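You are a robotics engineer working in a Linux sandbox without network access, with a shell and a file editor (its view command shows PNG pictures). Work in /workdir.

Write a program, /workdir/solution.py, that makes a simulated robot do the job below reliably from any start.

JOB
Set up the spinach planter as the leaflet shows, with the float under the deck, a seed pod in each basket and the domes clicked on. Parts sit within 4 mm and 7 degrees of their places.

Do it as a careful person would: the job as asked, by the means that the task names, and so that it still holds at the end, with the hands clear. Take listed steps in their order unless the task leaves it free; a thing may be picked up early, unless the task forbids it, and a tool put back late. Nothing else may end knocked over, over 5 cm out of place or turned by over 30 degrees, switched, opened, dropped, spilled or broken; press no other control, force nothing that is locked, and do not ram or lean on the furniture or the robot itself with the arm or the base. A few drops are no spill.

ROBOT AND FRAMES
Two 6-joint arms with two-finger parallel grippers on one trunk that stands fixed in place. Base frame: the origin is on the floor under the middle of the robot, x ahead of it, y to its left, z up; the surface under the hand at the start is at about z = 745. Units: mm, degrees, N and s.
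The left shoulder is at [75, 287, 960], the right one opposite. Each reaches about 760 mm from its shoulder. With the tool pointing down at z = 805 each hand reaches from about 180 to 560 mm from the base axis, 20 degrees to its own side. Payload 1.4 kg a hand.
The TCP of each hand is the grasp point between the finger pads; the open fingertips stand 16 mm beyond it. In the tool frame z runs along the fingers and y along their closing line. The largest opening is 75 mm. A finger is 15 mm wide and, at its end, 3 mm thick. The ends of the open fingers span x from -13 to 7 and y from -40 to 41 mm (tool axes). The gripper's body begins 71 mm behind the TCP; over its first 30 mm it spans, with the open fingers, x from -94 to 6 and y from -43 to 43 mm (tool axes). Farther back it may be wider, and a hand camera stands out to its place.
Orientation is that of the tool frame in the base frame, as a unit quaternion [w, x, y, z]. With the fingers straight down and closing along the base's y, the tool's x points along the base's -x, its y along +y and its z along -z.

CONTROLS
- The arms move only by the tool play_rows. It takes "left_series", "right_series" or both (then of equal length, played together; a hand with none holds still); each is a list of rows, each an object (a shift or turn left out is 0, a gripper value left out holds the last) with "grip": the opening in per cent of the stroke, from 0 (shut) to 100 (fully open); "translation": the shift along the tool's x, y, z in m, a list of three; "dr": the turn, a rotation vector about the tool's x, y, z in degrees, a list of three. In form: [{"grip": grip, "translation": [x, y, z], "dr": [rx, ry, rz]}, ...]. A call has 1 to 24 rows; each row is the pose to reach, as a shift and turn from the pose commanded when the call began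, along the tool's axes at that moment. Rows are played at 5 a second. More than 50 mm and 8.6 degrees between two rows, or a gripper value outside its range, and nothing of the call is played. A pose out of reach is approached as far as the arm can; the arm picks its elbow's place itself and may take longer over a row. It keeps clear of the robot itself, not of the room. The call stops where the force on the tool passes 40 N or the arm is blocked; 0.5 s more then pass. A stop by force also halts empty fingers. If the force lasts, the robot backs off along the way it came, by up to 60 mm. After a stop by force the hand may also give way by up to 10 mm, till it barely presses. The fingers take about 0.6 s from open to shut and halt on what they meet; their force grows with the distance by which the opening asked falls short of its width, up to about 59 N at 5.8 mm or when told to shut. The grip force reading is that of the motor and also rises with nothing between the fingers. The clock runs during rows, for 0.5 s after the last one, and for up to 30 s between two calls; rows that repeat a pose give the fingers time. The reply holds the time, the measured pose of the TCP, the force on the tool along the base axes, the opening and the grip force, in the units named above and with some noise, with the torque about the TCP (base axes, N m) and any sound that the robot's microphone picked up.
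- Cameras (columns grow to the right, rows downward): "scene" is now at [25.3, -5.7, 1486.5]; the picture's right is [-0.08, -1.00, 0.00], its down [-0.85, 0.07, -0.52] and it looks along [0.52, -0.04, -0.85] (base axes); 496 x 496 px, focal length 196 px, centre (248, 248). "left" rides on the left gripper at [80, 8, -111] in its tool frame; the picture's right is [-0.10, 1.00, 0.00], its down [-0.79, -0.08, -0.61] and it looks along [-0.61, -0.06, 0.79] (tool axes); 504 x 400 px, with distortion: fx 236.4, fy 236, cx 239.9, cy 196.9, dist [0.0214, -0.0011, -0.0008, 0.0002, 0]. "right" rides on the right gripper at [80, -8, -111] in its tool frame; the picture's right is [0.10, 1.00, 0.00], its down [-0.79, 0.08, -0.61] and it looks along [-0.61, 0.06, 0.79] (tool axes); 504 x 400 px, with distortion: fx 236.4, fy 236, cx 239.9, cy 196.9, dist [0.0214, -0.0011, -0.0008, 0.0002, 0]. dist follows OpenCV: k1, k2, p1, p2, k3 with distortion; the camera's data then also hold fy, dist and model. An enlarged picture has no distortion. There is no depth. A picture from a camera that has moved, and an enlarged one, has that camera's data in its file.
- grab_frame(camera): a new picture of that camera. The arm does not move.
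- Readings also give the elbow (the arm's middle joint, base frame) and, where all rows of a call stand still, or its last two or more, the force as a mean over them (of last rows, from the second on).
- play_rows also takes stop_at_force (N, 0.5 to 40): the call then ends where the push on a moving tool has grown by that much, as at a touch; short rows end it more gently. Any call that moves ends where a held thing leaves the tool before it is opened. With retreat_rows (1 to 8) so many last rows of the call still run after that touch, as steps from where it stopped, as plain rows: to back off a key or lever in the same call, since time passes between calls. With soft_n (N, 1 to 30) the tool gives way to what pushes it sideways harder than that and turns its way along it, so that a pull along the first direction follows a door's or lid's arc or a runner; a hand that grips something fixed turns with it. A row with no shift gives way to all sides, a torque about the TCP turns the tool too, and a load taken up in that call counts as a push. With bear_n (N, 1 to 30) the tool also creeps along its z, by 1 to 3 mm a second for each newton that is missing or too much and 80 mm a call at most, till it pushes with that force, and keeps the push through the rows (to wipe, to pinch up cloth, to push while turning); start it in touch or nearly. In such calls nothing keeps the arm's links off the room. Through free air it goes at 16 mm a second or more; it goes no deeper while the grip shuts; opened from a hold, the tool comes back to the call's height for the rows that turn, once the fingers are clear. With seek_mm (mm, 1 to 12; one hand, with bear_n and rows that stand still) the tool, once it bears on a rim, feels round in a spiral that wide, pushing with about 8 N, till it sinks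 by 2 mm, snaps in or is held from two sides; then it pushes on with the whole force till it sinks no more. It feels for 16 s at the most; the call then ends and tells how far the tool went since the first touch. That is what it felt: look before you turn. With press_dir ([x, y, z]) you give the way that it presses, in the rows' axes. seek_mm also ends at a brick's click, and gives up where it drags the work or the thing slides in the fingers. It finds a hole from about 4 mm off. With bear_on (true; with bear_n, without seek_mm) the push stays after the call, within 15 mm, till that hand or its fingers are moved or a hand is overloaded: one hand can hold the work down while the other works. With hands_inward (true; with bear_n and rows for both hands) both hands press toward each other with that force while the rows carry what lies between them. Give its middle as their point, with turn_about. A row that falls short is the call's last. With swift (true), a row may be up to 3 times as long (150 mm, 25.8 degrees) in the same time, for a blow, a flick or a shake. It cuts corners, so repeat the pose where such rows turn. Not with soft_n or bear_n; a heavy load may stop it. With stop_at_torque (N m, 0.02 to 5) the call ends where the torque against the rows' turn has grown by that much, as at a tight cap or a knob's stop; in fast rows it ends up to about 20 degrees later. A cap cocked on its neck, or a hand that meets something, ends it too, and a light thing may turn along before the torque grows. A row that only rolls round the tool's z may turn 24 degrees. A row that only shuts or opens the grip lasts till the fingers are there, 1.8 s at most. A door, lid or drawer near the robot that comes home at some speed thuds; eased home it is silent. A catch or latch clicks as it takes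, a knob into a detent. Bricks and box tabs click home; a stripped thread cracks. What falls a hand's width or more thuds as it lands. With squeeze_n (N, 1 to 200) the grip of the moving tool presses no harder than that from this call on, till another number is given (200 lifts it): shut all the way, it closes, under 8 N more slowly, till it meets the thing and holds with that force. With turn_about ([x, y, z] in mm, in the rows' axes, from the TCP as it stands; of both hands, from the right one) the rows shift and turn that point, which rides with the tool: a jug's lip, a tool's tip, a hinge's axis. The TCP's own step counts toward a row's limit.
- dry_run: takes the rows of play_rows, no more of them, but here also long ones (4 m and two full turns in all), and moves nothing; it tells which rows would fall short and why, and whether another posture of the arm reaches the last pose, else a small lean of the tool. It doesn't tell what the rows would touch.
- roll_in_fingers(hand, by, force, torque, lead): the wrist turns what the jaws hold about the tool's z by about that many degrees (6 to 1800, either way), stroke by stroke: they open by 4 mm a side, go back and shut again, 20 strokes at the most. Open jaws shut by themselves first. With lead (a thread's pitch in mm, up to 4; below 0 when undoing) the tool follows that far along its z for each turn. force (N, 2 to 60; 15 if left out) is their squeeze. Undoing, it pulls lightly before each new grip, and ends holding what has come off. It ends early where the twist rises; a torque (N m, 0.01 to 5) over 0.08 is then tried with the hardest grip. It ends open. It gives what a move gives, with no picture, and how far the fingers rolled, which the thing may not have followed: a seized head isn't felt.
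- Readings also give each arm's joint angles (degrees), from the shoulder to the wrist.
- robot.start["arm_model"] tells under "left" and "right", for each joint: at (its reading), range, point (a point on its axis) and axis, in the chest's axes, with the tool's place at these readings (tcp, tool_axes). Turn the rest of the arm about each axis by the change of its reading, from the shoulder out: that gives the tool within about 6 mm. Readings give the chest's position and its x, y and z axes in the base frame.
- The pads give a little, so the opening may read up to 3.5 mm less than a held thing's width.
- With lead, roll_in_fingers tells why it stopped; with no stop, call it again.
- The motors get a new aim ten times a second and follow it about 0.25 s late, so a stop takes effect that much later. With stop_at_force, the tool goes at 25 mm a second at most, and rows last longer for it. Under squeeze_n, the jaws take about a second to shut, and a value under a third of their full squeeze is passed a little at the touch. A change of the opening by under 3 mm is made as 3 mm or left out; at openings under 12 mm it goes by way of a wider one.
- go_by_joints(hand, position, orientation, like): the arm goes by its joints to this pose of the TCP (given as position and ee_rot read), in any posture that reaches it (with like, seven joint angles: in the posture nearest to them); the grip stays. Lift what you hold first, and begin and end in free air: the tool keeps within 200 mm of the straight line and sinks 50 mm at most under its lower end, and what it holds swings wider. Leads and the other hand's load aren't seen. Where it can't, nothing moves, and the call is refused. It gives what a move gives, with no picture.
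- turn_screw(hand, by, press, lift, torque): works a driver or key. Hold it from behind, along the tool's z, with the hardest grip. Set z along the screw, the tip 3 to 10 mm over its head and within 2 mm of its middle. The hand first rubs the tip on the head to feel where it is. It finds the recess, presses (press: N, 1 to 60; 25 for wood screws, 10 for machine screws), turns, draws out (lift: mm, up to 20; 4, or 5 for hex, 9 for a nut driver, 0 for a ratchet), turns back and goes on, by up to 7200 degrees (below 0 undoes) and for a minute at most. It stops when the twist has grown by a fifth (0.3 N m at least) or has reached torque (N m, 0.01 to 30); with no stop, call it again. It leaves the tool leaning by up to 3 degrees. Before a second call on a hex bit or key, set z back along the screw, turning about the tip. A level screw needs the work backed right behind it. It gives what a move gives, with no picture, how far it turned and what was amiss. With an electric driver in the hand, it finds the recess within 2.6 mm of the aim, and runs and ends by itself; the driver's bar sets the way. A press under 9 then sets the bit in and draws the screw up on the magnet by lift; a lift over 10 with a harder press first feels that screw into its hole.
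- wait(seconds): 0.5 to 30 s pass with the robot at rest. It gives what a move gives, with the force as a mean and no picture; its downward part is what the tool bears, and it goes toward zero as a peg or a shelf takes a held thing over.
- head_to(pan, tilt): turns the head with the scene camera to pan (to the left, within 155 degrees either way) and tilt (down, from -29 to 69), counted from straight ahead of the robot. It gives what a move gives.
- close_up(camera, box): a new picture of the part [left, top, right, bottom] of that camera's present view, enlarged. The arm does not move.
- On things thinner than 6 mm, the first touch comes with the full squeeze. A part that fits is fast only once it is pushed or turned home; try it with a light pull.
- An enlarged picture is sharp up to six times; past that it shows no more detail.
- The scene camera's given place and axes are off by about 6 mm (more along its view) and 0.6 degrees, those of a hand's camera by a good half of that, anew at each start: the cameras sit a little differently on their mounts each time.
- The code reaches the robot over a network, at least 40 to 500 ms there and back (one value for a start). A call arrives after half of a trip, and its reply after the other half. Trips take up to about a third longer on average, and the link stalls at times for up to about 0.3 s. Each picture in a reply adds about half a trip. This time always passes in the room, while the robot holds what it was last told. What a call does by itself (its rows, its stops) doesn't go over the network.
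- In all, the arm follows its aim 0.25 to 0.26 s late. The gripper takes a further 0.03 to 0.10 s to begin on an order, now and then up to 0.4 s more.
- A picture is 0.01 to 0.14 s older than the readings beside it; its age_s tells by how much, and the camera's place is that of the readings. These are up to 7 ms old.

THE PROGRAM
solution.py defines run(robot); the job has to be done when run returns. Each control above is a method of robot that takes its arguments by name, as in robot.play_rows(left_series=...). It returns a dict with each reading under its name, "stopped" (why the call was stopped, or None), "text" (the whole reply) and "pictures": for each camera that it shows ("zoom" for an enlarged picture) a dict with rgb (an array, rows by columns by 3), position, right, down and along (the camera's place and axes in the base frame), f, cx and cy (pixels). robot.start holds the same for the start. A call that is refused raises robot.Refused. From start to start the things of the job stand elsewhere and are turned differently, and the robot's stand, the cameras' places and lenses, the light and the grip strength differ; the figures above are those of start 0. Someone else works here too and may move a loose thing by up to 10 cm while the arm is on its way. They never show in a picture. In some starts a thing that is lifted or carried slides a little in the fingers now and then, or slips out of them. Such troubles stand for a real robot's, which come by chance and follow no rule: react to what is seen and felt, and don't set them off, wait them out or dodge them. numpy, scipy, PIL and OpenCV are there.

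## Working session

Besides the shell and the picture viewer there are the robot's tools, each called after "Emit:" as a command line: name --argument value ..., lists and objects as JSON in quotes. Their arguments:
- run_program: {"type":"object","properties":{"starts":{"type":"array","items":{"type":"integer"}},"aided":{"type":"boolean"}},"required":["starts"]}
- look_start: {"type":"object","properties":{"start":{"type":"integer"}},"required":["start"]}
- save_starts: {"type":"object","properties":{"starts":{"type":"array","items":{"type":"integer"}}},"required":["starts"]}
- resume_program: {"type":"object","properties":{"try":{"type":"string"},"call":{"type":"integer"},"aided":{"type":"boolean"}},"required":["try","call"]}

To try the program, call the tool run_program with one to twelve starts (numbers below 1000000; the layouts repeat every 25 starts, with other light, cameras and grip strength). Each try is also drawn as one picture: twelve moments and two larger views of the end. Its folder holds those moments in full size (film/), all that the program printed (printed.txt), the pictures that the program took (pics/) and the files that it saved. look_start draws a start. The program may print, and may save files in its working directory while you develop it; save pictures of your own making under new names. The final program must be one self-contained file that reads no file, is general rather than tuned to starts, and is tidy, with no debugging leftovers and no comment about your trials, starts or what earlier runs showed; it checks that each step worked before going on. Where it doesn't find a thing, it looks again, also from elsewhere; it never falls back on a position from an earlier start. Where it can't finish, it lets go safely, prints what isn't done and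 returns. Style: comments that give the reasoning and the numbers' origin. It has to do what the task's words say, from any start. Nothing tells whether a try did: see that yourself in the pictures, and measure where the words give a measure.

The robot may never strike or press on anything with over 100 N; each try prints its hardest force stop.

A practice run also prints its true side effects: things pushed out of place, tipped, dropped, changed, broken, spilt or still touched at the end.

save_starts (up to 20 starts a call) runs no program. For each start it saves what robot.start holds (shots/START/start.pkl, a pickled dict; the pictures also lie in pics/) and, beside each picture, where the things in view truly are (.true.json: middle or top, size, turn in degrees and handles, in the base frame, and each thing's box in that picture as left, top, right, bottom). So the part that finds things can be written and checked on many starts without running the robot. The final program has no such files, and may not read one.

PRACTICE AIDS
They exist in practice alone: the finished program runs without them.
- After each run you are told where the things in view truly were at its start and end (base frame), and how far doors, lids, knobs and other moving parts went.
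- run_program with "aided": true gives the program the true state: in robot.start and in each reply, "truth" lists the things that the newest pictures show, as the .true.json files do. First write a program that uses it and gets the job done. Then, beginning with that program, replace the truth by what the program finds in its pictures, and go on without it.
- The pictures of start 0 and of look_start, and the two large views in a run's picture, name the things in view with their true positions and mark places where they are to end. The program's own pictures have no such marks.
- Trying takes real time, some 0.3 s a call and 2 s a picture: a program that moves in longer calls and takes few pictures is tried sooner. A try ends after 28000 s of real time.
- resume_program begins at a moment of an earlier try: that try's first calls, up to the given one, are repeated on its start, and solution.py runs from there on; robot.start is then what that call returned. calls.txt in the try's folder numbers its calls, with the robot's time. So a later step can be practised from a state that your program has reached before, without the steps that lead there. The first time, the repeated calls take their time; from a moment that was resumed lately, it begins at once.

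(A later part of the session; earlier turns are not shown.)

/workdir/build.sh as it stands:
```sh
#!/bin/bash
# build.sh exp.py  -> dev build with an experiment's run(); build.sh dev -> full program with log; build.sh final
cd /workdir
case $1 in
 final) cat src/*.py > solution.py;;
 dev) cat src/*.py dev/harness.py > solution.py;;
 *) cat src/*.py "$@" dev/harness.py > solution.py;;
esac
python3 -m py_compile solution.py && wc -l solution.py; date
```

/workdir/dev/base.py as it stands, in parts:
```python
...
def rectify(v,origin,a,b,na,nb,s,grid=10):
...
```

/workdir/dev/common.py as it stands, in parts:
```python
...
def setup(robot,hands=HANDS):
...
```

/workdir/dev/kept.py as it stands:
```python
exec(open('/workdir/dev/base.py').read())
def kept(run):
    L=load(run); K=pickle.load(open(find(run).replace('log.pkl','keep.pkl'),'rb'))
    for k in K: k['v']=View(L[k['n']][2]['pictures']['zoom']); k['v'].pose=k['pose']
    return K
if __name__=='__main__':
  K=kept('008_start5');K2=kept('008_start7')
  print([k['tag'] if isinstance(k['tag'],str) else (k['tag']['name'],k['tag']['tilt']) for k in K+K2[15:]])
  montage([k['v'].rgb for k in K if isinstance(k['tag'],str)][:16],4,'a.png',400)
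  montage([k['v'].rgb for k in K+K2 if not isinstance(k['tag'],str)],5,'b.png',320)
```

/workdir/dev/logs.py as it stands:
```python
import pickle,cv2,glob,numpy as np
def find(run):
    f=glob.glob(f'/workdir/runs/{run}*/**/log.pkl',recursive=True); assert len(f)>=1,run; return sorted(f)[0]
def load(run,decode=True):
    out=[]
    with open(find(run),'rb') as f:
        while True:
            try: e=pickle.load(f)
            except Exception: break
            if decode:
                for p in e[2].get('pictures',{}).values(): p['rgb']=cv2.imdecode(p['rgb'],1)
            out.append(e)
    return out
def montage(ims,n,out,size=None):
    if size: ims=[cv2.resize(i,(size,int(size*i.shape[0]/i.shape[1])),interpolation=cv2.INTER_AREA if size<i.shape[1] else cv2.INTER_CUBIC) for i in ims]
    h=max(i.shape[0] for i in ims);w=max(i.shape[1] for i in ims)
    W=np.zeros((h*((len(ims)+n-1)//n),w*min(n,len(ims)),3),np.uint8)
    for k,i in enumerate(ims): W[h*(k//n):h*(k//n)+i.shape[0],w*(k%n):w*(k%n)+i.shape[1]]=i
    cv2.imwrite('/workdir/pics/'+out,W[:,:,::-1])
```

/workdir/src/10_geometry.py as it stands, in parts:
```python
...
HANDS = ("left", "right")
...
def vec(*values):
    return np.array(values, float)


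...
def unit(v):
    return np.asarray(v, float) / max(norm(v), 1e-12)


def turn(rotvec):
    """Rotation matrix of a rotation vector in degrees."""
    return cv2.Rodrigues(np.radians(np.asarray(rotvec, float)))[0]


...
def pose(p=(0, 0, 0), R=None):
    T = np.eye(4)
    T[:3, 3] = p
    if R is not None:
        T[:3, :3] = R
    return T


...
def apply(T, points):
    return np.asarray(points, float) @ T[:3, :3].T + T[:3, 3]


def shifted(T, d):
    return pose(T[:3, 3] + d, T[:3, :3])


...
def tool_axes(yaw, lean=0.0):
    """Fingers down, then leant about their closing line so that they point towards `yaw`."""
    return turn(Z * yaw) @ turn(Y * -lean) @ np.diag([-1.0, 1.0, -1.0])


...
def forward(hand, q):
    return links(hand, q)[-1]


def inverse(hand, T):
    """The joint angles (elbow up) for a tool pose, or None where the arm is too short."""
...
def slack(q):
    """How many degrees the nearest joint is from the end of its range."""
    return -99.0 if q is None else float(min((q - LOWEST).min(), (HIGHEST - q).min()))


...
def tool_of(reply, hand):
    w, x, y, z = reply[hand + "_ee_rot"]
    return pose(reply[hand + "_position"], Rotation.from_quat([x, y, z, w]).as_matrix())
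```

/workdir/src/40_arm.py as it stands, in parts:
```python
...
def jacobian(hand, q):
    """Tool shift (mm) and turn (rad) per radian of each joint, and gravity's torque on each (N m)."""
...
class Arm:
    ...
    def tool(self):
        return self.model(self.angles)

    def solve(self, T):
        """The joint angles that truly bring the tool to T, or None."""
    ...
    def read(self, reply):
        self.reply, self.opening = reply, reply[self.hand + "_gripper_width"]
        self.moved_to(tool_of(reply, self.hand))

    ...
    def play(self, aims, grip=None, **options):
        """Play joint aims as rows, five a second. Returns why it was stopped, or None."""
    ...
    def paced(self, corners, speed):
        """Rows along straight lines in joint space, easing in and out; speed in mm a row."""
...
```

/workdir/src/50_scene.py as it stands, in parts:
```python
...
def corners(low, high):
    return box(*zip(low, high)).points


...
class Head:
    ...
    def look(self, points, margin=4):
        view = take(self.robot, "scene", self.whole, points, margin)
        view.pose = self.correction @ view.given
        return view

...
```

View /workdir/pics/a.png

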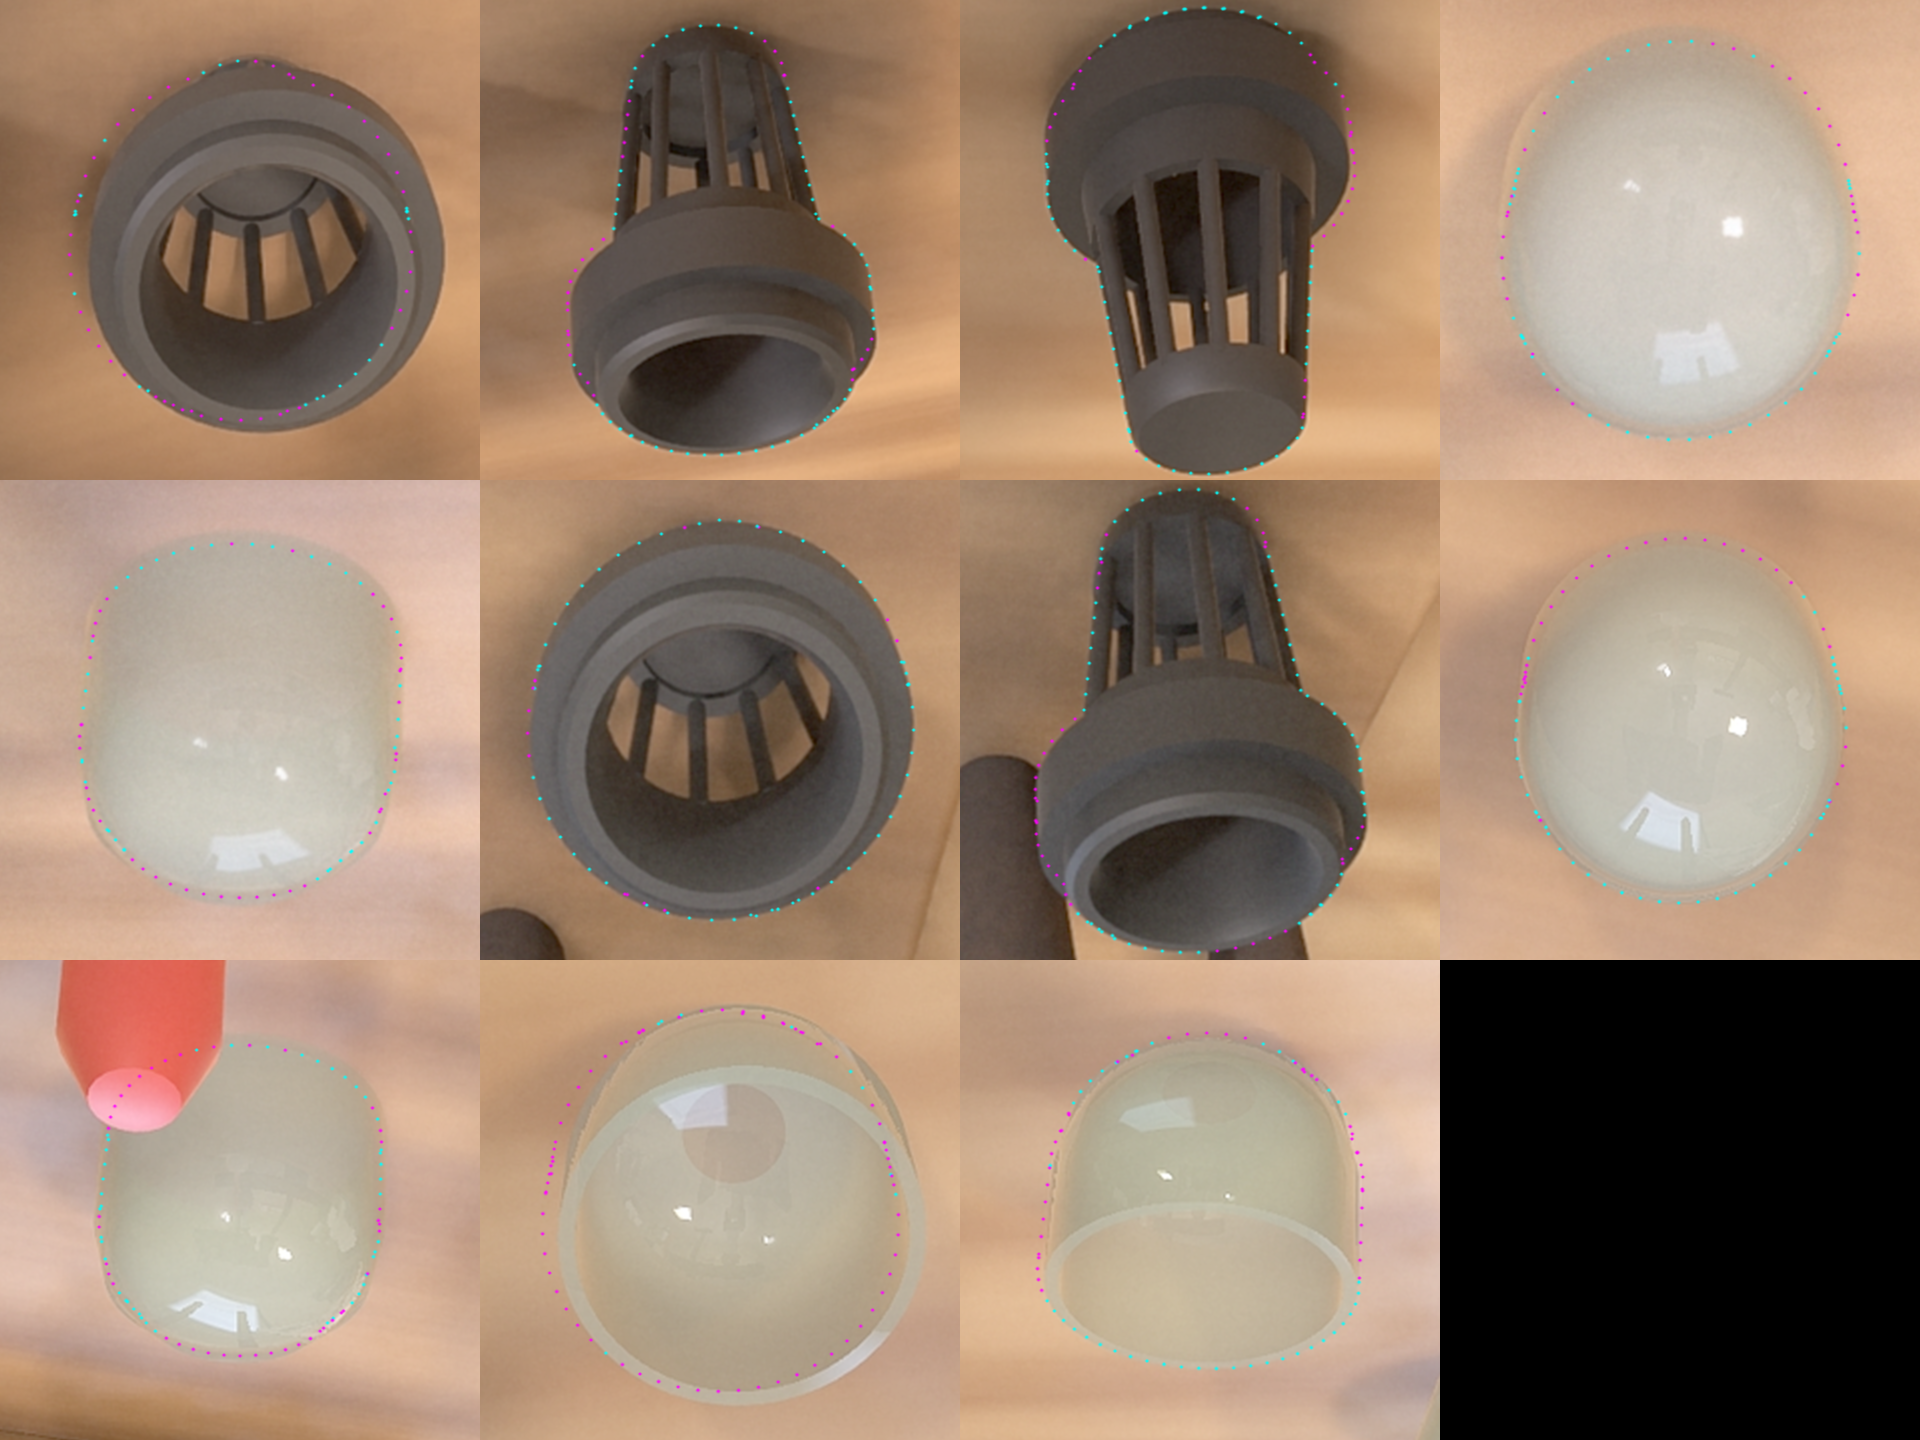

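```bash
cd /workdir && cat > dev/t.py <<'EOF'
exec(open('/workdir/dev/kept.py').read().split("if __name__")[0])
ims=[]
for s in (27,106,134):
    K=kept(f'009_start{s}'); tank=K[0]['tank']
    W=[k['v'] for k in K if k['tag']=='wide']
    for v,c in ((W[0],(85,330)),(W[2],(85,-370))):
        ims.append(rectify(v,apply(tank,(c[0],c[1],0)),tank[:3,0],tank[:3,1],400,120,2.0))
montage(ims,2,'a.png')
K=kept('009_start53'); tank=K[0]['tank']
N=[k['v'] for k in K if k['tag']=='near']
v=N[5]
ims=[v.rgb]
for z in (30,35,40): ims.append(rectify(v,apply(tank,(200,-285,z)),-tank[:3,1],-tank[:3,0],160,80,3.0))
ims.append(rectify(v,apply(tank,(200,-285,0)),-tank[:3,1],-tank[:3,0],160,80,3.0))
montage(ims,3,'b.png')
EOF
python3 dev/t.py
```

```text
(no output)
```

View /workdir/pics/a.png

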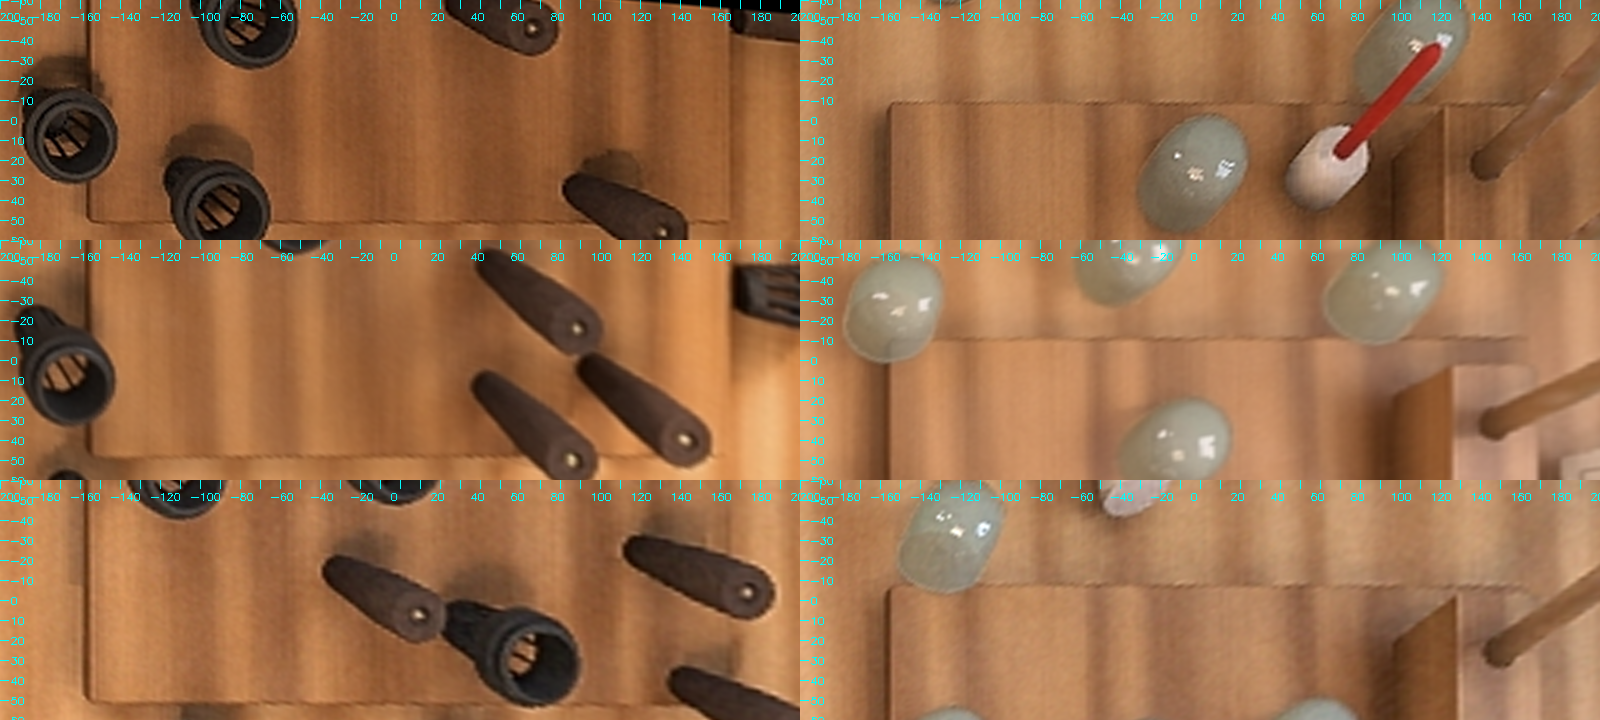

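View /workdir/pics/b.png

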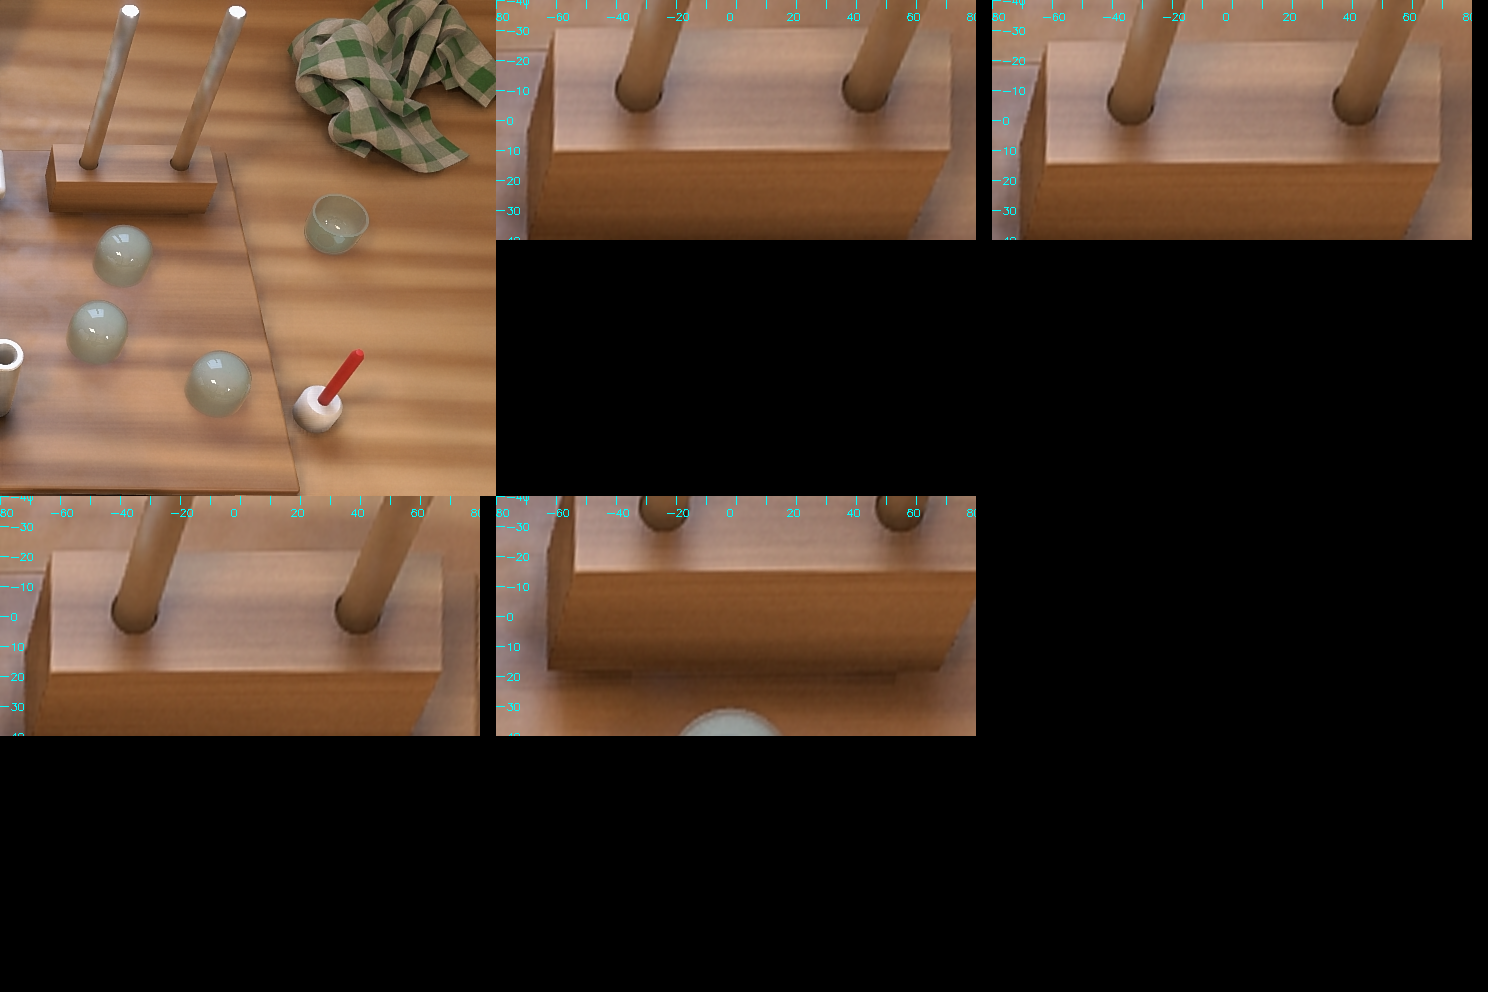

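```bash
cd /workdir && cat > dev/t.py <<'EOF'
exec(open('/workdir/dev/base.py').read())
for run in ('007_start10','009_start27','009_start53','008_start5'):
  L=load(run,False); hand='left'
  cmd=tool_of(L[0][2],hand); A=[];B=[]
  for name,k,r in L[1:]:
    if name=='play_rows' and hand+'_series' in k and 'refused' not in r:
        row=k[hand+'_series'][-1]; cmd=cmd@pose(np.array(row['translation'])*1000,turn(row['dr']))
        a=inverse(hand,cmd); q=inverse(hand,tool_of(r,hand)); J=jacobian(hand,q)[0]
        w=np.r_[np.array(r[hand+'_force'])/1000,r[hand+'_wrist_torque']]
        A.append(a-q); B.append(J.T@w)
  A=np.array(A);B=np.array(B); print(run,len(A))
  for j in range(6):
    p=np.polyfit(A[:,j],B[:,j],1); print(j,'Nm/deg',p,'Nm/rad',round(p[0]*57.3,1),'res',(B[:,j]-np.polyval(p,A[:,j])).std().round(3),'range',A[:,j].min().round(2),A[:,j].max().round(2))
print(r['text'] if 'text' in r else '')
print([e[2]['text'] for e in L if e[0]=='play_rows'][-1]); print(L[1][2].keys())
EOF
python3 dev/t.py
```

```text
007_start10 0Traceback (most recent call last):
  File "/workdir/dev/t.py", line 13, in <module>
    p=np.polyfit(A[:,j],B[:,j],1); print(j,'Nm/deg',p,'Nm/rad',round(p[0]*57.3,1),'res',(B[:,j]-np.polyval(p,A[:,j])).std().round(3),'range',A[:,j].min().round(2),A[:,j].max().round(2))
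                 ~^^^^^
IndexError: too many indices for array: array is 1-dimensional, but 2 were indexed
```

```bash
cd /workdir && sed -i "s/for run in ('007_start10',/for run in ('007_start10r',/; s/L=load(run,False); hand='left'/L=load(run.rstrip('r'),False); hand='right' if run[-1]=='r' else 'left'/" dev/t.py && python3 dev/t.py
```

```text
007_start10r 60
0 Nm/deg [-0.53  0.01] Nm/rad -30.6 res 0.23 range -0.36 0.34
1 Nm/deg [0.21 0.18] Nm/rad 12.3 res 0.366 range -1.23 1.2
2 Nm/deg [-1.29  0.1 ] Nm/rad -74.1 res 0.612 range -1.29 1.44
3 Nm/deg [0.61 0.1 ] Nm/rad 34.9 res 0.566 range -0.91 0.88
4 Nm/deg [0.01 0.  ] Nm/rad 0.5 res 0.1 range -0.72 0.74
5 Nm/deg [-0.06 -0.  ] Nm/rad -3.2 res 0.047 range -0.46 0.63
009_start27 15
0 Nm/deg [-0.89 -0.12] Nm/rad -51.1 res 0.542 range -0.48 0.41
1 Nm/deg [0.47 0.  ] Nm/rad 26.8 res 0.262 range -0.67 1.18
2 Nm/deg [-1.02 -0.21] Nm/rad -58.4 res 0.71 range -1.48 0.7
3 Nm/deg [0.56 0.06] Nm/rad 32.2 res 0.625 range -1.66 0.67
4 Nm/deg [-0.07 -0.02] Nm/rad -3.8 res 0.137 range -0.85 0.89
5 Nm/deg [0.11 0.01] Nm/rad 6.5 res 0.088 range -0.63 0.7
009_start53 16
0 Nm/deg [-0.49  0.07] Nm/rad -28.0 res 0.324 range -0.44 0.62
1 Nm/deg [0.33 0.03] Nm/rad 18.9 res 0.182 range -0.89 1.58
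2 Nm/deg [-0.75 -0.24] Nm/rad -43.3 res 0.521 range -1.46 0.74
3 Nm/deg [ 0.03 -0.07] Nm/rad 1.8 res 0.478 range -1.01 0.76
4 Nm/deg [-0.   -0.06] Nm/rad -0.0 res 0.152 range -0.77 0.64
5 Nm/deg [0.04 0.  ] Nm/rad 2.5 res 0.066 range -0.54 0.76
008_start5 29
0 Nm/deg [-0.58  0.07] Nm/rad -33.3 res 0.293 range -0.38 0.61
1 Nm/deg [0.37 0.13] Nm/rad 21.0 res 0.277 range -0.78 1.54
2 Nm/deg [-1.19 -0.01] Nm/rad -68.5 res 0.646 range -1.79 0.92
3 Nm/deg [0.86 0.16] Nm/rad 49.5 res 0.603 range -1.06 1.11
4 Nm/deg [-0.06 -0.05] Nm/rad -3.3 res 0.132 range -0.95 1.04
5 Nm/deg [0.08 0.03] Nm/rad 4.3 res 0.069 range -0.8 0.45
clock: 169.7
left_position: [90.9, 650.4, 1035.0]
left_ee_rot: [0.122, -0.663, 0.729, 0.116]
left_force: [0.7, 0.4, -2.1]
left_wrist_torque: [0.0, -0.03, 0.01]
left_gripper_width: 74.5
left_gripper_force: 0.0
left_joint angles: [-84.7, 10.4, 0.0, 80.3, 69.8, 90.5, -0.2]
left_elbow: [66.0, 367.9, 1220.0]
right_position: [92.1, -649.7, 1038.1]
right_ee_rot: [0.131, 0.663, 0.727, -0.119]
right_force: [-0.3, 1.2, -1.5]
right_wrist_torque: [-0.04, 0.03, -0.01]
right_gripper_width: 74.9
right_gripper_force: 0.1
right_joint angles: [-84.8, 9.4, 0.0, 81.0, 69.2, 89.9, -0.1]
right_elbow: [66.0, -363.2, 1220.0]
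right joints allow a turn about the tool's z of: [120.0, -120.0]
chest position: [-0.1, -0.1, 960.0]
chest axes: [[1.0, -0.0001, 0.0], [0.0001, 1.0, 0.0], [0.0, 0.0, 1.0]]
head pan, tilt: [0.0, 58.0]
clock: 169.7
left_position: [90.9, 650.4, 1035.0]
left_ee_rot: [0.122, -0.663, 0.729, 0.116]
left_force: [0.7, 0.4, -2.1]
left_wrist_torque: [0.0, -0.03, 0.01]
left_gripper_width: 74.5
left_gripper_force: 0.0
left_joint angles: [-84.7, 10.4, 0.0, 80.3, 69.8, 90.5, -0.2]
left_elbow: [66.0, 367.9, 1220.0]
right_position: [92.1, -649.7, 1038.1]
right_ee_rot: [0.131, 0.663, 0.727, -0.119]
right_force: [-0.3, 1.2, -1.5]
right_wrist_torque: [-0.04, 0.03, -0.01]
right_gripper_width: 74.9
right_gripper_force: 0.1
right_joint angles: [-84.8, 9.4, 0.0, 81.0, 69.2, 89.9, -0.1]
right_elbow: [66.0, -363.2, 1220.0]
right joints allow a turn about the tool's z of: [120.0, -120.0]
chest position: [-0.1, -0.1, 960.0]
chest axes: [[1.0, -0.0001, 0.0], [0.0001, 1.0, 0.0], [0.0, 0.0, 1.0]]
head pan, tilt: [0.0, 58.0]
dict_keys(['stopped', 'text', 'clock', 'left_position', 'left_ee_rot', 'left_force', 'left_wrist_torque', 'left_gripper_width', 'left_gripper_force', 'left_joint angles', 'left_elbow', 'right_position', 'right_ee_rot', 'right_force', 'right_wrist_torque', 'right_gripper_width', 'right_gripper_force', 'right_joint angles', 'right_elbow', "left joints allow a turn about the tool's z of", 'chest position', 'chest axes', 'head pan, tilt', 'truth', 'pictures'])
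```

```bash
cd /workdir && cat > dev/exp_press.py <<'EOF'
def run(robot):
    arms,head,tank,deck=setup(robot)
    L,R=arms['left'],arms['right']
    def go(a,T,speed=45,**k):
        return a.play(a.paced([a.aim,a.solve(T)],speed),**k)
    def rep(a,tag,ref):
        r=a.reply; h=a.hand
        print(tag,'pos',a.tool[:3,3]-ref[:3,3],'aim-q',a.aim-a.q,'F',r[h+'_force'],'T',r[h+'_wrist_torque'],r['stopped'])
    L.play(L.paced([L.aim,inverse('left',pose(vec(330,150,1060),tool_axes(-30,25)))],45),grip=0)
    T=pose(apply(deck,(0,23,16+17)),tool_axes(-30,10))
    go(L,shifted(T,Z*90)); go(L,shifted(T,Z*10),20); rep(L,'above',T)
    for d in (0,3,6,10,15,20,30,40,20,10,0,-10):
        q=L.solve(shifted(T,-Z*d)); s=L.play([(L.aim+q)/2]+[q]*3); rep(L,f'deep {d}',T)
        if s: break
    q=L.solve(shifted(T,Z*5)); L.play([q]*3)
    r=robot.play_rows(left_series=[{}]*10,bear_n=15,press_dir=(forward('left',L.aim)[:3,:3].T@-Z).tolist()); L.read(r); rep(L,'bear',T); print(r['text'][:200].replace('\n',' | '))
    r=robot.play_rows(left_series=[{}]*2); L.read(r); rep(L,'after',T)
    r=robot.play_rows(left_series=[{"translation":[0,0,-0.02]}]*3); L.read(r); rep(L,'up20',T)
    U=forward('left',L.solve(shifted(T,Z*90))); w=Rotation.from_matrix(U[:3,:3]).as_quat()
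    r=robot.go_by_joints(hand='left',position=U[:3,3].tolist(),orientation=[w[3],w[0],w[1],w[2]]); L.read(r); L.aim=inverse('left',U); rep(L,'joints',T)
    # push the tank from inside
    T=pose(apply(tank,(0,40,70+17-10)),tool_axes(-30,10))
    go(L,shifted(T,Z*60)); go(L,T,15)
    for d in (20,26,32,40,50,0):
        q=L.solve(shifted(T,-X*d)); s=L.play([(L.aim+q)/2]+[q]*3); rep(L,f'side {d}',T)
    go(L,shifted(T,Z*100),20)
    # the hands face each other
    A=pose((400,0,1030),np.column_stack([unit(vec(-1,0,1)),np.cross(-Y,unit(vec(-1,0,1))),-Y]))
    B=pose((400,0,1030),np.column_stack([unit(vec(1,0,1)),np.cross(Y,unit(vec(1,0,1))),Y]))
    print(L.solve(A),R.solve(B))
    R.play(R.paced([R.aim,inverse('right',pose(vec(330,-200,1060),tool_axes(30,25)))],45),grip=60)
    go(L,shifted(A,Y*60),grip=60); go(R,shifted(B,-Y*60)); go(L,A,20); rep(L,'A',A)
    for d in (40,30,20,10,0):
        go(R,shifted(B,-Y*d),15); rep(R,f'B {d}',B)
    head.look(corners((300,-200,950),(500,200,1100)))
    go(R,shifted(B,-Y*80),15)
    print('done')
EOF
./build.sh dev/common.py dev/exp_press.py
```

```text
867 solution.py
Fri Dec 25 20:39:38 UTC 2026
```

Emit:
run_program --starts '[0]' --aided true

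```text
start 0: the program ran to its end; ended at 97 s after 44 calls; force stops 0; side effects: none; picture: runs/010_start0/film.png
truly, at the start (base frame, mm): water float middle [438.0, -433.0, 792.0], turned 54.0 degrees; planter deck middle [466.0, -30.0, 775.0], turned -90.0 degrees; net basket middle [419.0, 388.0, 772.0], turned 54.0 degrees; spinach seed pod middle [572.0, 224.0, 788.0], turned -98.0 degrees; net basket middle [373.0, 297.0, 784.0], turned 168.0 degrees; spinach seed pod middle [608.0, 366.0, 776.0], turned -117.0 degrees; net basket middle [343.0, 195.0, 784.0], turned -90.0 degrees; spinach seed pod middle [339.0, 361.0, 776.0], turned -12.0 degrees; net basket middle [437.0, 196.0, 784.0], turned 77.0 degrees; spinach seed pod middle [279.0, 240.0, 776.0], turned -165.0 degrees; lamp post middle [566.0, -278.0, 857.0], turned -90.0 degrees; lamp post middle [566.0, -352.0, 857.0], turned -90.0 degrees; grow light bar middle [580.0, -3.0, 776.0], turned 89.0 degrees; grow dome middle [432.0, -291.0, 774.0], turned 20.0 degrees; grow dome middle [325.0, -444.0, 762.0], turned 106.0 degrees; grow dome middle [326.0, -339.0, 774.0], turned 171.0 degrees
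truly, at the end (base frame, mm): water float middle [438.0, -433.0, 792.0], turned 54.0 degrees; planter deck middle [466.0, -30.0, 775.0], turned -90.0 degrees; net basket middle [419.0, 388.0, 772.0], turned 54.0 degrees; spinach seed pod middle [572.0, 224.0, 788.0], turned -98.0 degrees; net basket middle [373.0, 297.0, 784.0], turned 168.0 degrees; spinach seed pod middle [608.0, 366.0, 776.0], turned -117.0 degrees; net basket middle [343.0, 195.0, 784.0], turned -90.0 degrees; spinach seed pod middle [339.0, 361.0, 776.0], turned -12.0 degrees; net basket middle [437.0, 196.0, 784.0], turned 77.0 degrees; spinach seed pod middle [279.0, 240.0, 776.0], turned -165.0 degrees; lamp post middle [566.0, -278.0, 857.0], turned -90.0 degrees; lamp post middle [566.0, -352.0, 857.0], turned -90.0 degrees; grow light bar middle [580.0, -3.0, 776.0], turned 89.0 degrees; grow dome middle [432.0, -291.0, 774.0], turned 20.0 degrees; grow dome middle [325.0, -444.0, 762.0], turned 106.0 degrees; grow dome middle [326.0, -339.0, 774.0], turned 171.0 degrees

  File "solution.py", line 865, in run
    try: _run(R)
         ~~~~^^^
  File "solution.py", line 808, in run
    go(L,shifted(T,Z*90)); go(L,shifted(T,Z*10),20); rep(L,'above',T)
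    ~~^^^^^^^^^^^^^^^^^^^
  File "solution.py", line 802, in go
    return a.play(a.paced([a.aim,a.solve(T)],speed),**k)
                  ~~~~~~~^^^^^^^^^^^^^^^^^^^^^^^^^^
  File "solution.py", line 665, in paced
    corners = np.array(corners)
ValueError: setting an array element with a sequence. The requested array has an inhomogeneous shape after 1 dimensions. The detected shape was (2,) + inhomogeneous part.
```

```bash
cd /workdir && grep -v "left [0-9] \|right [0-9] " runs/010*/out.txt | tail -n +6 | cut -c1-230
```

```text
[44] 
  File "solution.py", line 865, in run
    try: _run(R)
         ~~~~^^^
  File "solution.py", line 808, in run
    go(L,shifted(T,Z*90)); go(L,shifted(T,Z*10),20); rep(L,'above',T)
    ~~^^^^^^^^^^^^^^^^^^^
  File "solution.py", line 802, in go
    return a.play(a.paced([a.aim,a.solve(T)],speed),**k)
                  ~~~~~~~^^^^^^^^^^^^^^^^^^^^^^^^^^
  File "solution.py", line 665, in paced
    corners = np.array(corners)
ValueError: setting an array element with a sequence. The requested array has an inhomogeneous shape after 1 dimensions. The detected shape was (2,) + inhomogeneous part.
```

```bash
cd /workdir && cat > dev/t.py <<'EOF'
exec(open('/workdir/dev/base.py').read())
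print('range of radial lean by distance (cols) and TCP z (rows)')
ds=range(200,720,50); print('     ',[f'{d:9d}' for d in ds])
for z in (770,820,870,920,970,1020,1070):
    row=[]
    for d in ds:
        ok=[l for l in range(-90,121,2) if slack(inverse('left',pose((60+d,300,z),tool_axes(0,l))))>2]
        row.append(f'{ok[0]:4d}..{ok[-1]:3d}' if ok else '    -    ')
    print(z,row)
def best(hand,p,yaws,leans,tilts):
    out=[]
    for t in tilts:
        for y in yaws:
            for l in leans:
                if slack(inverse(hand,pose(p,turn(Y*-t)@tool_axes(y,l))))>2: out.append((t,y,l))
    return out
for tx in (316,416):
  for ty in (-130,-30,70):
    for hand in HANDS:
        f=lambda p,tilts:{(t,y):(min(l for a,b,l in o if (a,b)==(t,y)),max(l for a,b,l in o if (a,b)==(t,y))) for o in [best(hand,p,(-90,90),range(-40,45,5),tilts)] for t,y,_ in o}
        print(tx,ty,hand,'deck',f((tx+100,ty,790),(0,)),f((tx,ty,890),(0,)),'bar',f((tx+195,ty,795),(0,10,20)),f((tx,ty,1010),(0,10)))
EOF
python3 dev/t.py | tr -d "'"
```

```text
range of radial lean by distance (cols) and TCP z (rows)
      [      200,       250,       300,       350,       400,       450,       500,       550,       600,       650,       700]
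770 [ -60.. 32,  -48.. 44,  -38.. 58,  -28.. 64,  -20.. 68,   -8.. 74,    4.. 78,   16.. 84,   28.. 92,   40..100,   54..116]
820 [ -54.. 38,  -44.. 48,  -34.. 60,  -24.. 70,  -16.. 74,   -6.. 78,    6.. 82,   18.. 88,   28.. 94,   40..102,   54..120]
870 [ -44.. 52,  -36.. 56,  -28.. 64,  -20.. 78,  -10.. 80,   -2.. 84,    8.. 88,   20.. 92,   32.. 98,   42..106,   56..118]
920 [ -32.. 62,  -26.. 68,  -18.. 72,  -12.. 86,   -4.. 88,    4.. 90,   12.. 92,   24.. 98,   36..102,   46..108,   58..120]
970 [ -16.. 66,  -14.. 80,   -8.. 82,   -4.. 94,    2.. 94,   10.. 96,   18.. 98,   30..102,   40..106,   50..114,   62..120]
1020 [   0.. 72,    0.. 90,    2.. 94,    6..102,   10..102,   16..104,   26..106,   36..108,   46..112,   56..118,   68..120]
1070 [  14.. 78,   12.. 98,   12..104,   16..112,   20..110,   24..110,   32..112,   42..114,   52..118,   62..120,   74..120]
316 -130 left deck {(0, -90): (20, 40)} {(0, -90): (10, 40)} bar {(10, -90): (35, 40), (20, -90): (25, 40)} {(0, -90): (25, 40), (10, -90): (20, 40)}
316 -130 right deck {(0, -90): (-40, 10), (0, 90): (-40, 40)} {(0, -90): (-40, -5), (0, 90): (-35, 40)} bar {(0, -90): (-40, 20), (0, 90): (-15, 40), (10, -90): (-40, 20), (10, 90): (-30, 40), (20, -90): (-40, 15), (20, 90): (-35, 40)} {(0, -90): (-40, -5), (0, 90): (0, 40), (10, -90): (-40, -5), (10, 90): (-15, 40)}
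316 -30 left deck {(0, -90): (-5, 40)} {(0, -90): (-5, 40)} bar {(0, -90): (25, 40), (10, -90): (10, 40), (20, -90): (0, 40)} {(0, -90): (15, 40), (10, -90): (5, 40)}
316 -30 right deck {(0, -90): (-40, -30), (0, 90): (-15, 40)} {(0, 90): (-20, 40)} bar {(0, -90): (-40, -5), (0, 90): (10, 40), (10, -90): (-40, -10), (10, 90): (-5, 40), (20, -90): (-40, -10), (20, 90): (-15, 40)} {(0, 90): (10, 40), (10, 90): (0, 40)}
316 70 left deck {(0, -90): (-25, 40), (0, 90): (-40, -5)} {(0, -90): (-25, 40), (0, 90): (-40, -35)} bar {(0, -90): (0, 40), (0, 90): (-40, 10), (10, -90): (-15, 40), (10, 90): (-40, 5), (20, -90): (-25, 40), (20, 90): (-40, 0)} {(0, -90): (5, 40), (0, 90): (-40, -35), (10, -90): (-5, 40), (10, 90): (-40, -35)}
316 70 right deck {(0, 90): (5, 40)} {(0, 90): (0, 40)} bar {(0, 90): (35, 40), (10, 90): (20, 40), (20, 90): (10, 40)} {(0, 90): (20, 40), (10, 90): (10, 40)}
416 -130 left deck {} {(0, -90): (30, 40)} bar {} {(10, -90): (35, 40)}
416 -130 right deck {(0, -90): (-40, 25), (0, 90): (-15, 40)} {(0, -90): (-40, 10), (0, 90): (-25, 40)} bar {(10, -90): (-40, 5), (10, 90): (15, 40), (20, -90): (-40, 25), (20, 90): (-5, 40)} {(0, -90): (-40, -5), (0, 90): (15, 40), (10, -90): (-40, 10), (10, 90): (-5, 40)}
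416 -30 left deck {(0, -90): (25, 40)} {(0, -90): (5, 40)} bar {(20, -90): (30, 40), (20, 90): (-40, -10)} {(0, -90): (30, 40), (10, -90): (15, 40)}
416 -30 right deck {(0, -90): (-40, -5), (0, 90): (15, 40)} {(0, -90): (-40, -30), (0, 90): (-5, 40)} bar {(10, -90): (-40, -20), (10, 90): (40, 40), (20, -90): (-40, 5), (20, 90): (15, 40)} {(0, -90): (-40, -30), (0, 90): (20, 40), (10, -90): (-40, -30), (10, 90): (10, 40)}
416 70 left deck {(0, -90): (5, 40), (0, 90): (-40, 10)} {(0, -90): (-10, 40), (0, 90): (-40, -5)} bar {(10, -90): (30, 40), (10, 90): (-40, -10), (20, -90): (5, 40), (20, 90): (-40, 15)} {(0, -90): (20, 40), (0, 90): (-40, -10), (10, -90): (0, 40), (10, 90): (-40, -10)}
416 70 right deck {(0, 90): (35, 40)} {(0, 90): (15, 40)} bar {(20, -90): (-40, -30)} {(0, 90): (35, 40), (10, 90): (25, 40)}
```

```bash
cd /workdir && sed -i 's/tool_axes(-30,10)/tool_axes(-35,28)/g; s/(0,23,16+17)/(0,23,16+18)/' dev/exp_press.py && cat > dev/t.py <<'EOF'
exec(open('/workdir/dev/base.py').read())
A=pose((400,0,1030),np.column_stack([unit(vec(-1,0,1)),np.cross(-Y,unit(vec(-1,0,1))),-Y]))
B=pose((400,0,1030),np.column_stack([unit(vec(1,0,1)),np.cross(Y,unit(vec(1,0,1))),Y]))
for d in (0,60,80): print(inverse('left',shifted(A,Y*d)),inverse('right',shifted(B,-Y*d)))
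print(inverse('left',pose((466,-7,891),tool_axes(-35,28))),inverse('left',pose((366,10,934),tool_axes(-35,28))),inverse('right',pose(vec(330,-200,1060),tool_axes(30,25))))
EOF
python3 dev/t.py; ./build.sh dev/common.py dev/exp_press.py
```

```text
[ -19.81   30.34  121.93  -62.27   70.19 -135.  ] [  23.41   21.7   136.98  -68.68  -66.59 -135.  ]
[ -11.23   27.92  126.25  -64.17   78.77 -135.  ] [  13.42   18.85  141.67  -70.52  -76.58 -135.  ]
[  -8.23   27.41  127.15  -64.56   81.77 -135.  ] [   9.86   18.24  142.65  -70.89  -80.14 -135.  ]
[-37.27  39.03  74.14  38.85  -1.07  -2.  ] [-44.33  17.68  96.25  38.39  -4.36  -8.25] [19.19 -7.34 93.86 68.87 -4.55 -9.82]
867 solution.py
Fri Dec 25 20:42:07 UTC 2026
```

```bash
cd /workdir && python3 - <<'EOF'
s=open('dev/exp_press.py').read()
s=s.replace("unit(vec(-1,0,1)),np.cross(-Y,unit(vec(-1,0,1)))","unit(vec(1,0,-1)),np.cross(-Y,unit(vec(1,0,-1)))").replace("unit(vec(1,0,1)),np.cross(Y,unit(vec(1,0,1)))","unit(vec(-1,0,-1)),np.cross(Y,unit(vec(-1,0,-1)))")
open('dev/exp_press.py','w').write(s)
EOF
./build.sh dev/common.py dev/exp_press.py
```

```text
867 solution.py
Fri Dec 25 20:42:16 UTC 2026
```

Emit:
run_program --starts '[0]'

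```text
start 0: the program ran to its end; ended at 161 s after 83 calls; force stops 0; side effects: none; picture: runs/011_start0/film.png
truly, at the start (base frame, mm): water float middle [438.0, -433.0, 792.0], turned 54.0 degrees; planter deck middle [466.0, -30.0, 775.0], turned -90.0 degrees; net basket middle [419.0, 388.0, 772.0], turned 54.0 degrees; spinach seed pod middle [572.0, 224.0, 788.0], turned -98.0 degrees; net basket middle [373.0, 297.0, 784.0], turned 168.0 degrees; spinach seed pod middle [608.0, 366.0, 776.0], turned -117.0 degrees; net basket middle [343.0, 195.0, 784.0], turned -90.0 degrees; spinach seed pod middle [339.0, 361.0, 776.0], turned -12.0 degrees; net basket middle [437.0, 196.0, 784.0], turned 77.0 degrees; spinach seed pod middle [279.0, 240.0, 776.0], turned -165.0 degrees; lamp post middle [566.0, -278.0, 857.0], turned -90.0 degrees; lamp post middle [566.0, -352.0, 857.0], turned -90.0 degrees; grow light bar middle [580.0, -3.0, 776.0], turned 89.0 degrees; grow dome middle [432.0, -291.0, 774.0], turned 20.0 degrees; grow dome middle [325.0, -444.0, 762.0], turned 106.0 degrees; grow dome middle [326.0, -339.0, 774.0], turned 171.0 degrees
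truly, at the end (base frame, mm): water float middle [438.0, -433.0, 792.0], turned 54.0 degrees; planter deck middle [475.0, -36.0, 775.0], turned -90.0 degrees; spinach seed pod middle [572.0, 224.0, 788.0], turned -98.0 degrees; net basket middle [373.0, 297.0, 784.0], turned 168.0 degrees; spinach seed pod middle [608.0, 366.0, 776.0], turned -117.0 degrees; net basket middle [343.0, 195.0, 784.0], turned -90.0 degrees; spinach seed pod middle [339.0, 361.0, 776.0], turned -12.0 degrees; net basket middle [437.0, 196.0, 784.0], turned 77.0 degrees; spinach seed pod middle [279.0, 240.0, 776.0], turned -165.0 degrees; lamp post middle [566.0, -278.0, 857.0], turned -90.0 degrees; grow light bar middle [580.0, -3.0, 776.0], turned 89.0 degrees; grow dome middle [432.0, -291.0, 774.0], turned 20.0 degrees; grow dome middle [325.0, -444.0, 762.0], turned 106.0 degrees; grow dome middle [326.0, -339.0, 774.0], turned 171.0 degrees; grow dome middle [507.0, -354.0, 774.0], turned 115.0 degrees; planter tank middle [365.0, -30.0, 792.0], turned -90.0 degrees
done
```

```bash
cd /workdir && grep -v "left [0-9] \|right [0-9] " runs/011*/out.txt | tail -n +6 | cut -c1-230
```

```text
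[46] above pos [ 3.3   0.58 19.67] aim-q [-0.19  1.    0.27 -0.44 -0.25 -0.23] F [0.2, -0.5, 1.6] T [0.07, 0.06, -0.04] None
[47] deep 0 pos [3.02 0.87 7.75] aim-q [-0.18  0.77  0.31 -0.5  -0.21 -0.23] F [0.0, -0.1, 1.2] T [0.02, 0.04, 0.0] None
[48] deep 3 pos [3.12 0.59 4.55] aim-q [-0.16  0.71  0.37 -0.5  -0.2  -0.21] F [0.2, -0.9, 0.9] T [0.0, 0.06, -0.01] None
[49] deep 6 pos [3.71 0.21 1.98] aim-q [-0.15  0.69  0.48 -0.49 -0.17 -0.21] F [0.6, 0.4, 0.2] T [0.02, 0.03, 0.01] None
[50] deep 10 pos [ 3.07  0.57 -0.73] aim-q [-0.17  0.91  0.43 -0.76 -0.21 -0.22] F [0.5, 0.9, 2.9] T [0.0, 0.06, -0.02] None
[51] deep 15 pos [ 5.2  -1.19 -0.62] aim-q [-0.21  1.32  0.74 -0.85 -0.25 -0.18] F [0.7, 0.5, 3.1] T [0.04, 0.09, 0.02] None
[52] deep 20 pos [ 7.   -1.95 -0.93] aim-q [-0.17  1.75  0.97 -1.05 -0.1  -0.21] F [-0.9, 0.4, 4.8] T [-0.03, 0.08, 0.02] None
[53] deep 30 pos [11.72 -5.74 -1.52] aim-q [-0.2   2.67  1.03 -0.4  -0.19 -0.21] F [-1.2, 0.9, 7.3] T [0.03, 0.02, -0.01] None
[54] deep 40 pos [17.88 -9.94 -2.07] aim-q [-0.22  3.45  1.23  0.47 -0.07 -0.18] F [-1.9, 2.4, 9.2] T [0.02, 0.04, 0.02] None
[55] deep 20 pos [ 18.05 -10.08  -1.08] aim-q [-0.21  1.2   0.63  3.31 -0.07 -0.17] F [-0.2, -0.6, 3.7] T [-0.07, -0.09, 0.03] None
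[56] deep 10 pos [15.4  -8.21 -0.74] aim-q [-0.17  0.28  0.28  3.72 -0.09 -0.17] F [1.6, -0.5, 1.6] T [-0.05, -0.07, -0.01] None
[57] deep 0 pos [ 8.12 -2.8  -0.26] aim-q [-0.16 -0.3  -0.19  2.54 -0.1  -0.23] F [0.5, 0.0, -0.8] T [-0.03, -0.04, -0.02] None
[58] deep -10 pos [-0.57  3.51  0.22] aim-q [-0.18 -0.89 -0.58  0.8  -0.12 -0.17] F [-1.0, 0.7, -1.3] T [-0.02, -0.07, 0.02] None
[60] bear pos [ 4.66 -0.53 -1.71] aim-q [-0.13 -0.67 -0.83  2.67 -0.1  -0.12] F [-3.2, 2.4, 12.7] T [0.03, 0.11, -0.02] None
[60] clock: 122.6 | left_position: [474.1, -5.1, 793.7] | left_ee_rot: [0.216, 0.301, 0.926, -0.072] | left_force: [-3.2, 2.4, 12.7] | left_mean force: [-1.68, 1.58, 8.17] | left_wrist_torque: [0.03, 0.11, -0.02] | le
[61] after pos [ 4.72 -0.58 -1.71] aim-q [-0.13 -0.68 -0.8   2.66 -0.11 -0.13] F [-3.8, 2.4, 12.8] T [0.03, 0.09, -0.03] None
[62] up20 pos [ 4.06 -0.26 -1.1 ] aim-q [-0.16  0.5  -3.35  5.42 -0.15 -0.14] F [2.1, 0.1, 4.9] T [-0.05, 0.06, -0.03] None
[63] joints pos [ 1.02  1.88 84.03] aim-q [-0.15 -0.39 -0.63  0.78  0.03 -0.18] F [0.4, 0.2, 0.8] T [-0.03, -0.07, -0.01] None
[66] side 20 pos [-21.01   3.14  -5.94] aim-q [-0.42 -0.84  0.06 -0.34 -0.73 -0.37] F [2.2, -1.7, -0.8] T [0.01, 0.06, -0.04] None
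[67] side 26 pos [-24.4    2.52  -2.66] aim-q [-0.31 -0.55  0.31 -0.33 -0.21 -0.31] F [2.7, -1.6, -0.1] T [-0.01, 0.07, 0.01] None
[68] side 32 pos [-26.83   1.1   -1.23] aim-q [-0.55 -0.59  0.47  0.29  0.29 -0.61] F [3.5, -0.7, -0.6] T [-0.01, 0.02, -0.03] None
[69] side 40 pos [-29.06  -0.41   0.62] aim-q [-0.81 -0.81  0.97  0.87  0.88 -0.74] F [4.2, -1.2, 1.3] T [0.03, 0.0, -0.02] None
[70] side 50 pos [-33.7   -2.53   4.53] aim-q [-1.   -0.54  1.11  1.78  1.36 -0.97] F [4.2, -0.8, 0.2] T [0.01, 0.02, -0.03] None
[71] side 0 pos [-1.75 -0.3   1.09] aim-q [ 0.21  0.55 -0.7   0.52  0.53  0.29] F [-2.7, 2.1, 0.3] T [-0.01, -0.09, 0.06] None
[72] [-21.8   12.88 130.26 -50.75  68.3   45.82] [ 19.45  22.69 116.53 -50.3  -72.11  48.41]
[76] A pos [-2.32  3.56 -0.52] aim-q [-0.27  0.47 -0.88  0.66 -0.4   0.73] F [-0.7, 1.5, -0.7] T [-0.04, 0.03, -0.03] None
[77] B 40 pos [ -2.46 -43.33   1.24] aim-q [ 0.26  0.49 -0.91  1.41  0.37 -0.86] F [-3.3, -0.3, -0.7] T [-0.01, -0.03, 0.02] None
[78] B 30 pos [ -1.94 -33.64   1.88] aim-q [ 0.34  0.67 -0.78  0.74  0.34 -0.39] F [-1.5, -0.9, 0.5] T [0.03, -0.05, 0.08] None
[79] B 20 pos [ -1.33 -23.29   1.77] aim-q [ 0.27  0.48 -0.74  1.18  0.22 -0.78] F [-3.5, -0.6, 0.0] T [-0.03, -0.04, 0.05] None
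[80] B 10 pos [ -2.1  -13.85   2.12] aim-q [ 0.31  0.7  -0.87  0.88  0.34 -0.65] F [-1.4, -1.1, -0.1] T [-0.01, -0.01, 0.05] None
[81] B 0 pos [-1.51 -3.6   1.58] aim-q [ 0.29  0.43 -0.71  1.05  0.42 -0.82] F [-3.6, -1.6, 0.8] T [0.0, -0.01, -0.01] None
[83] done
```

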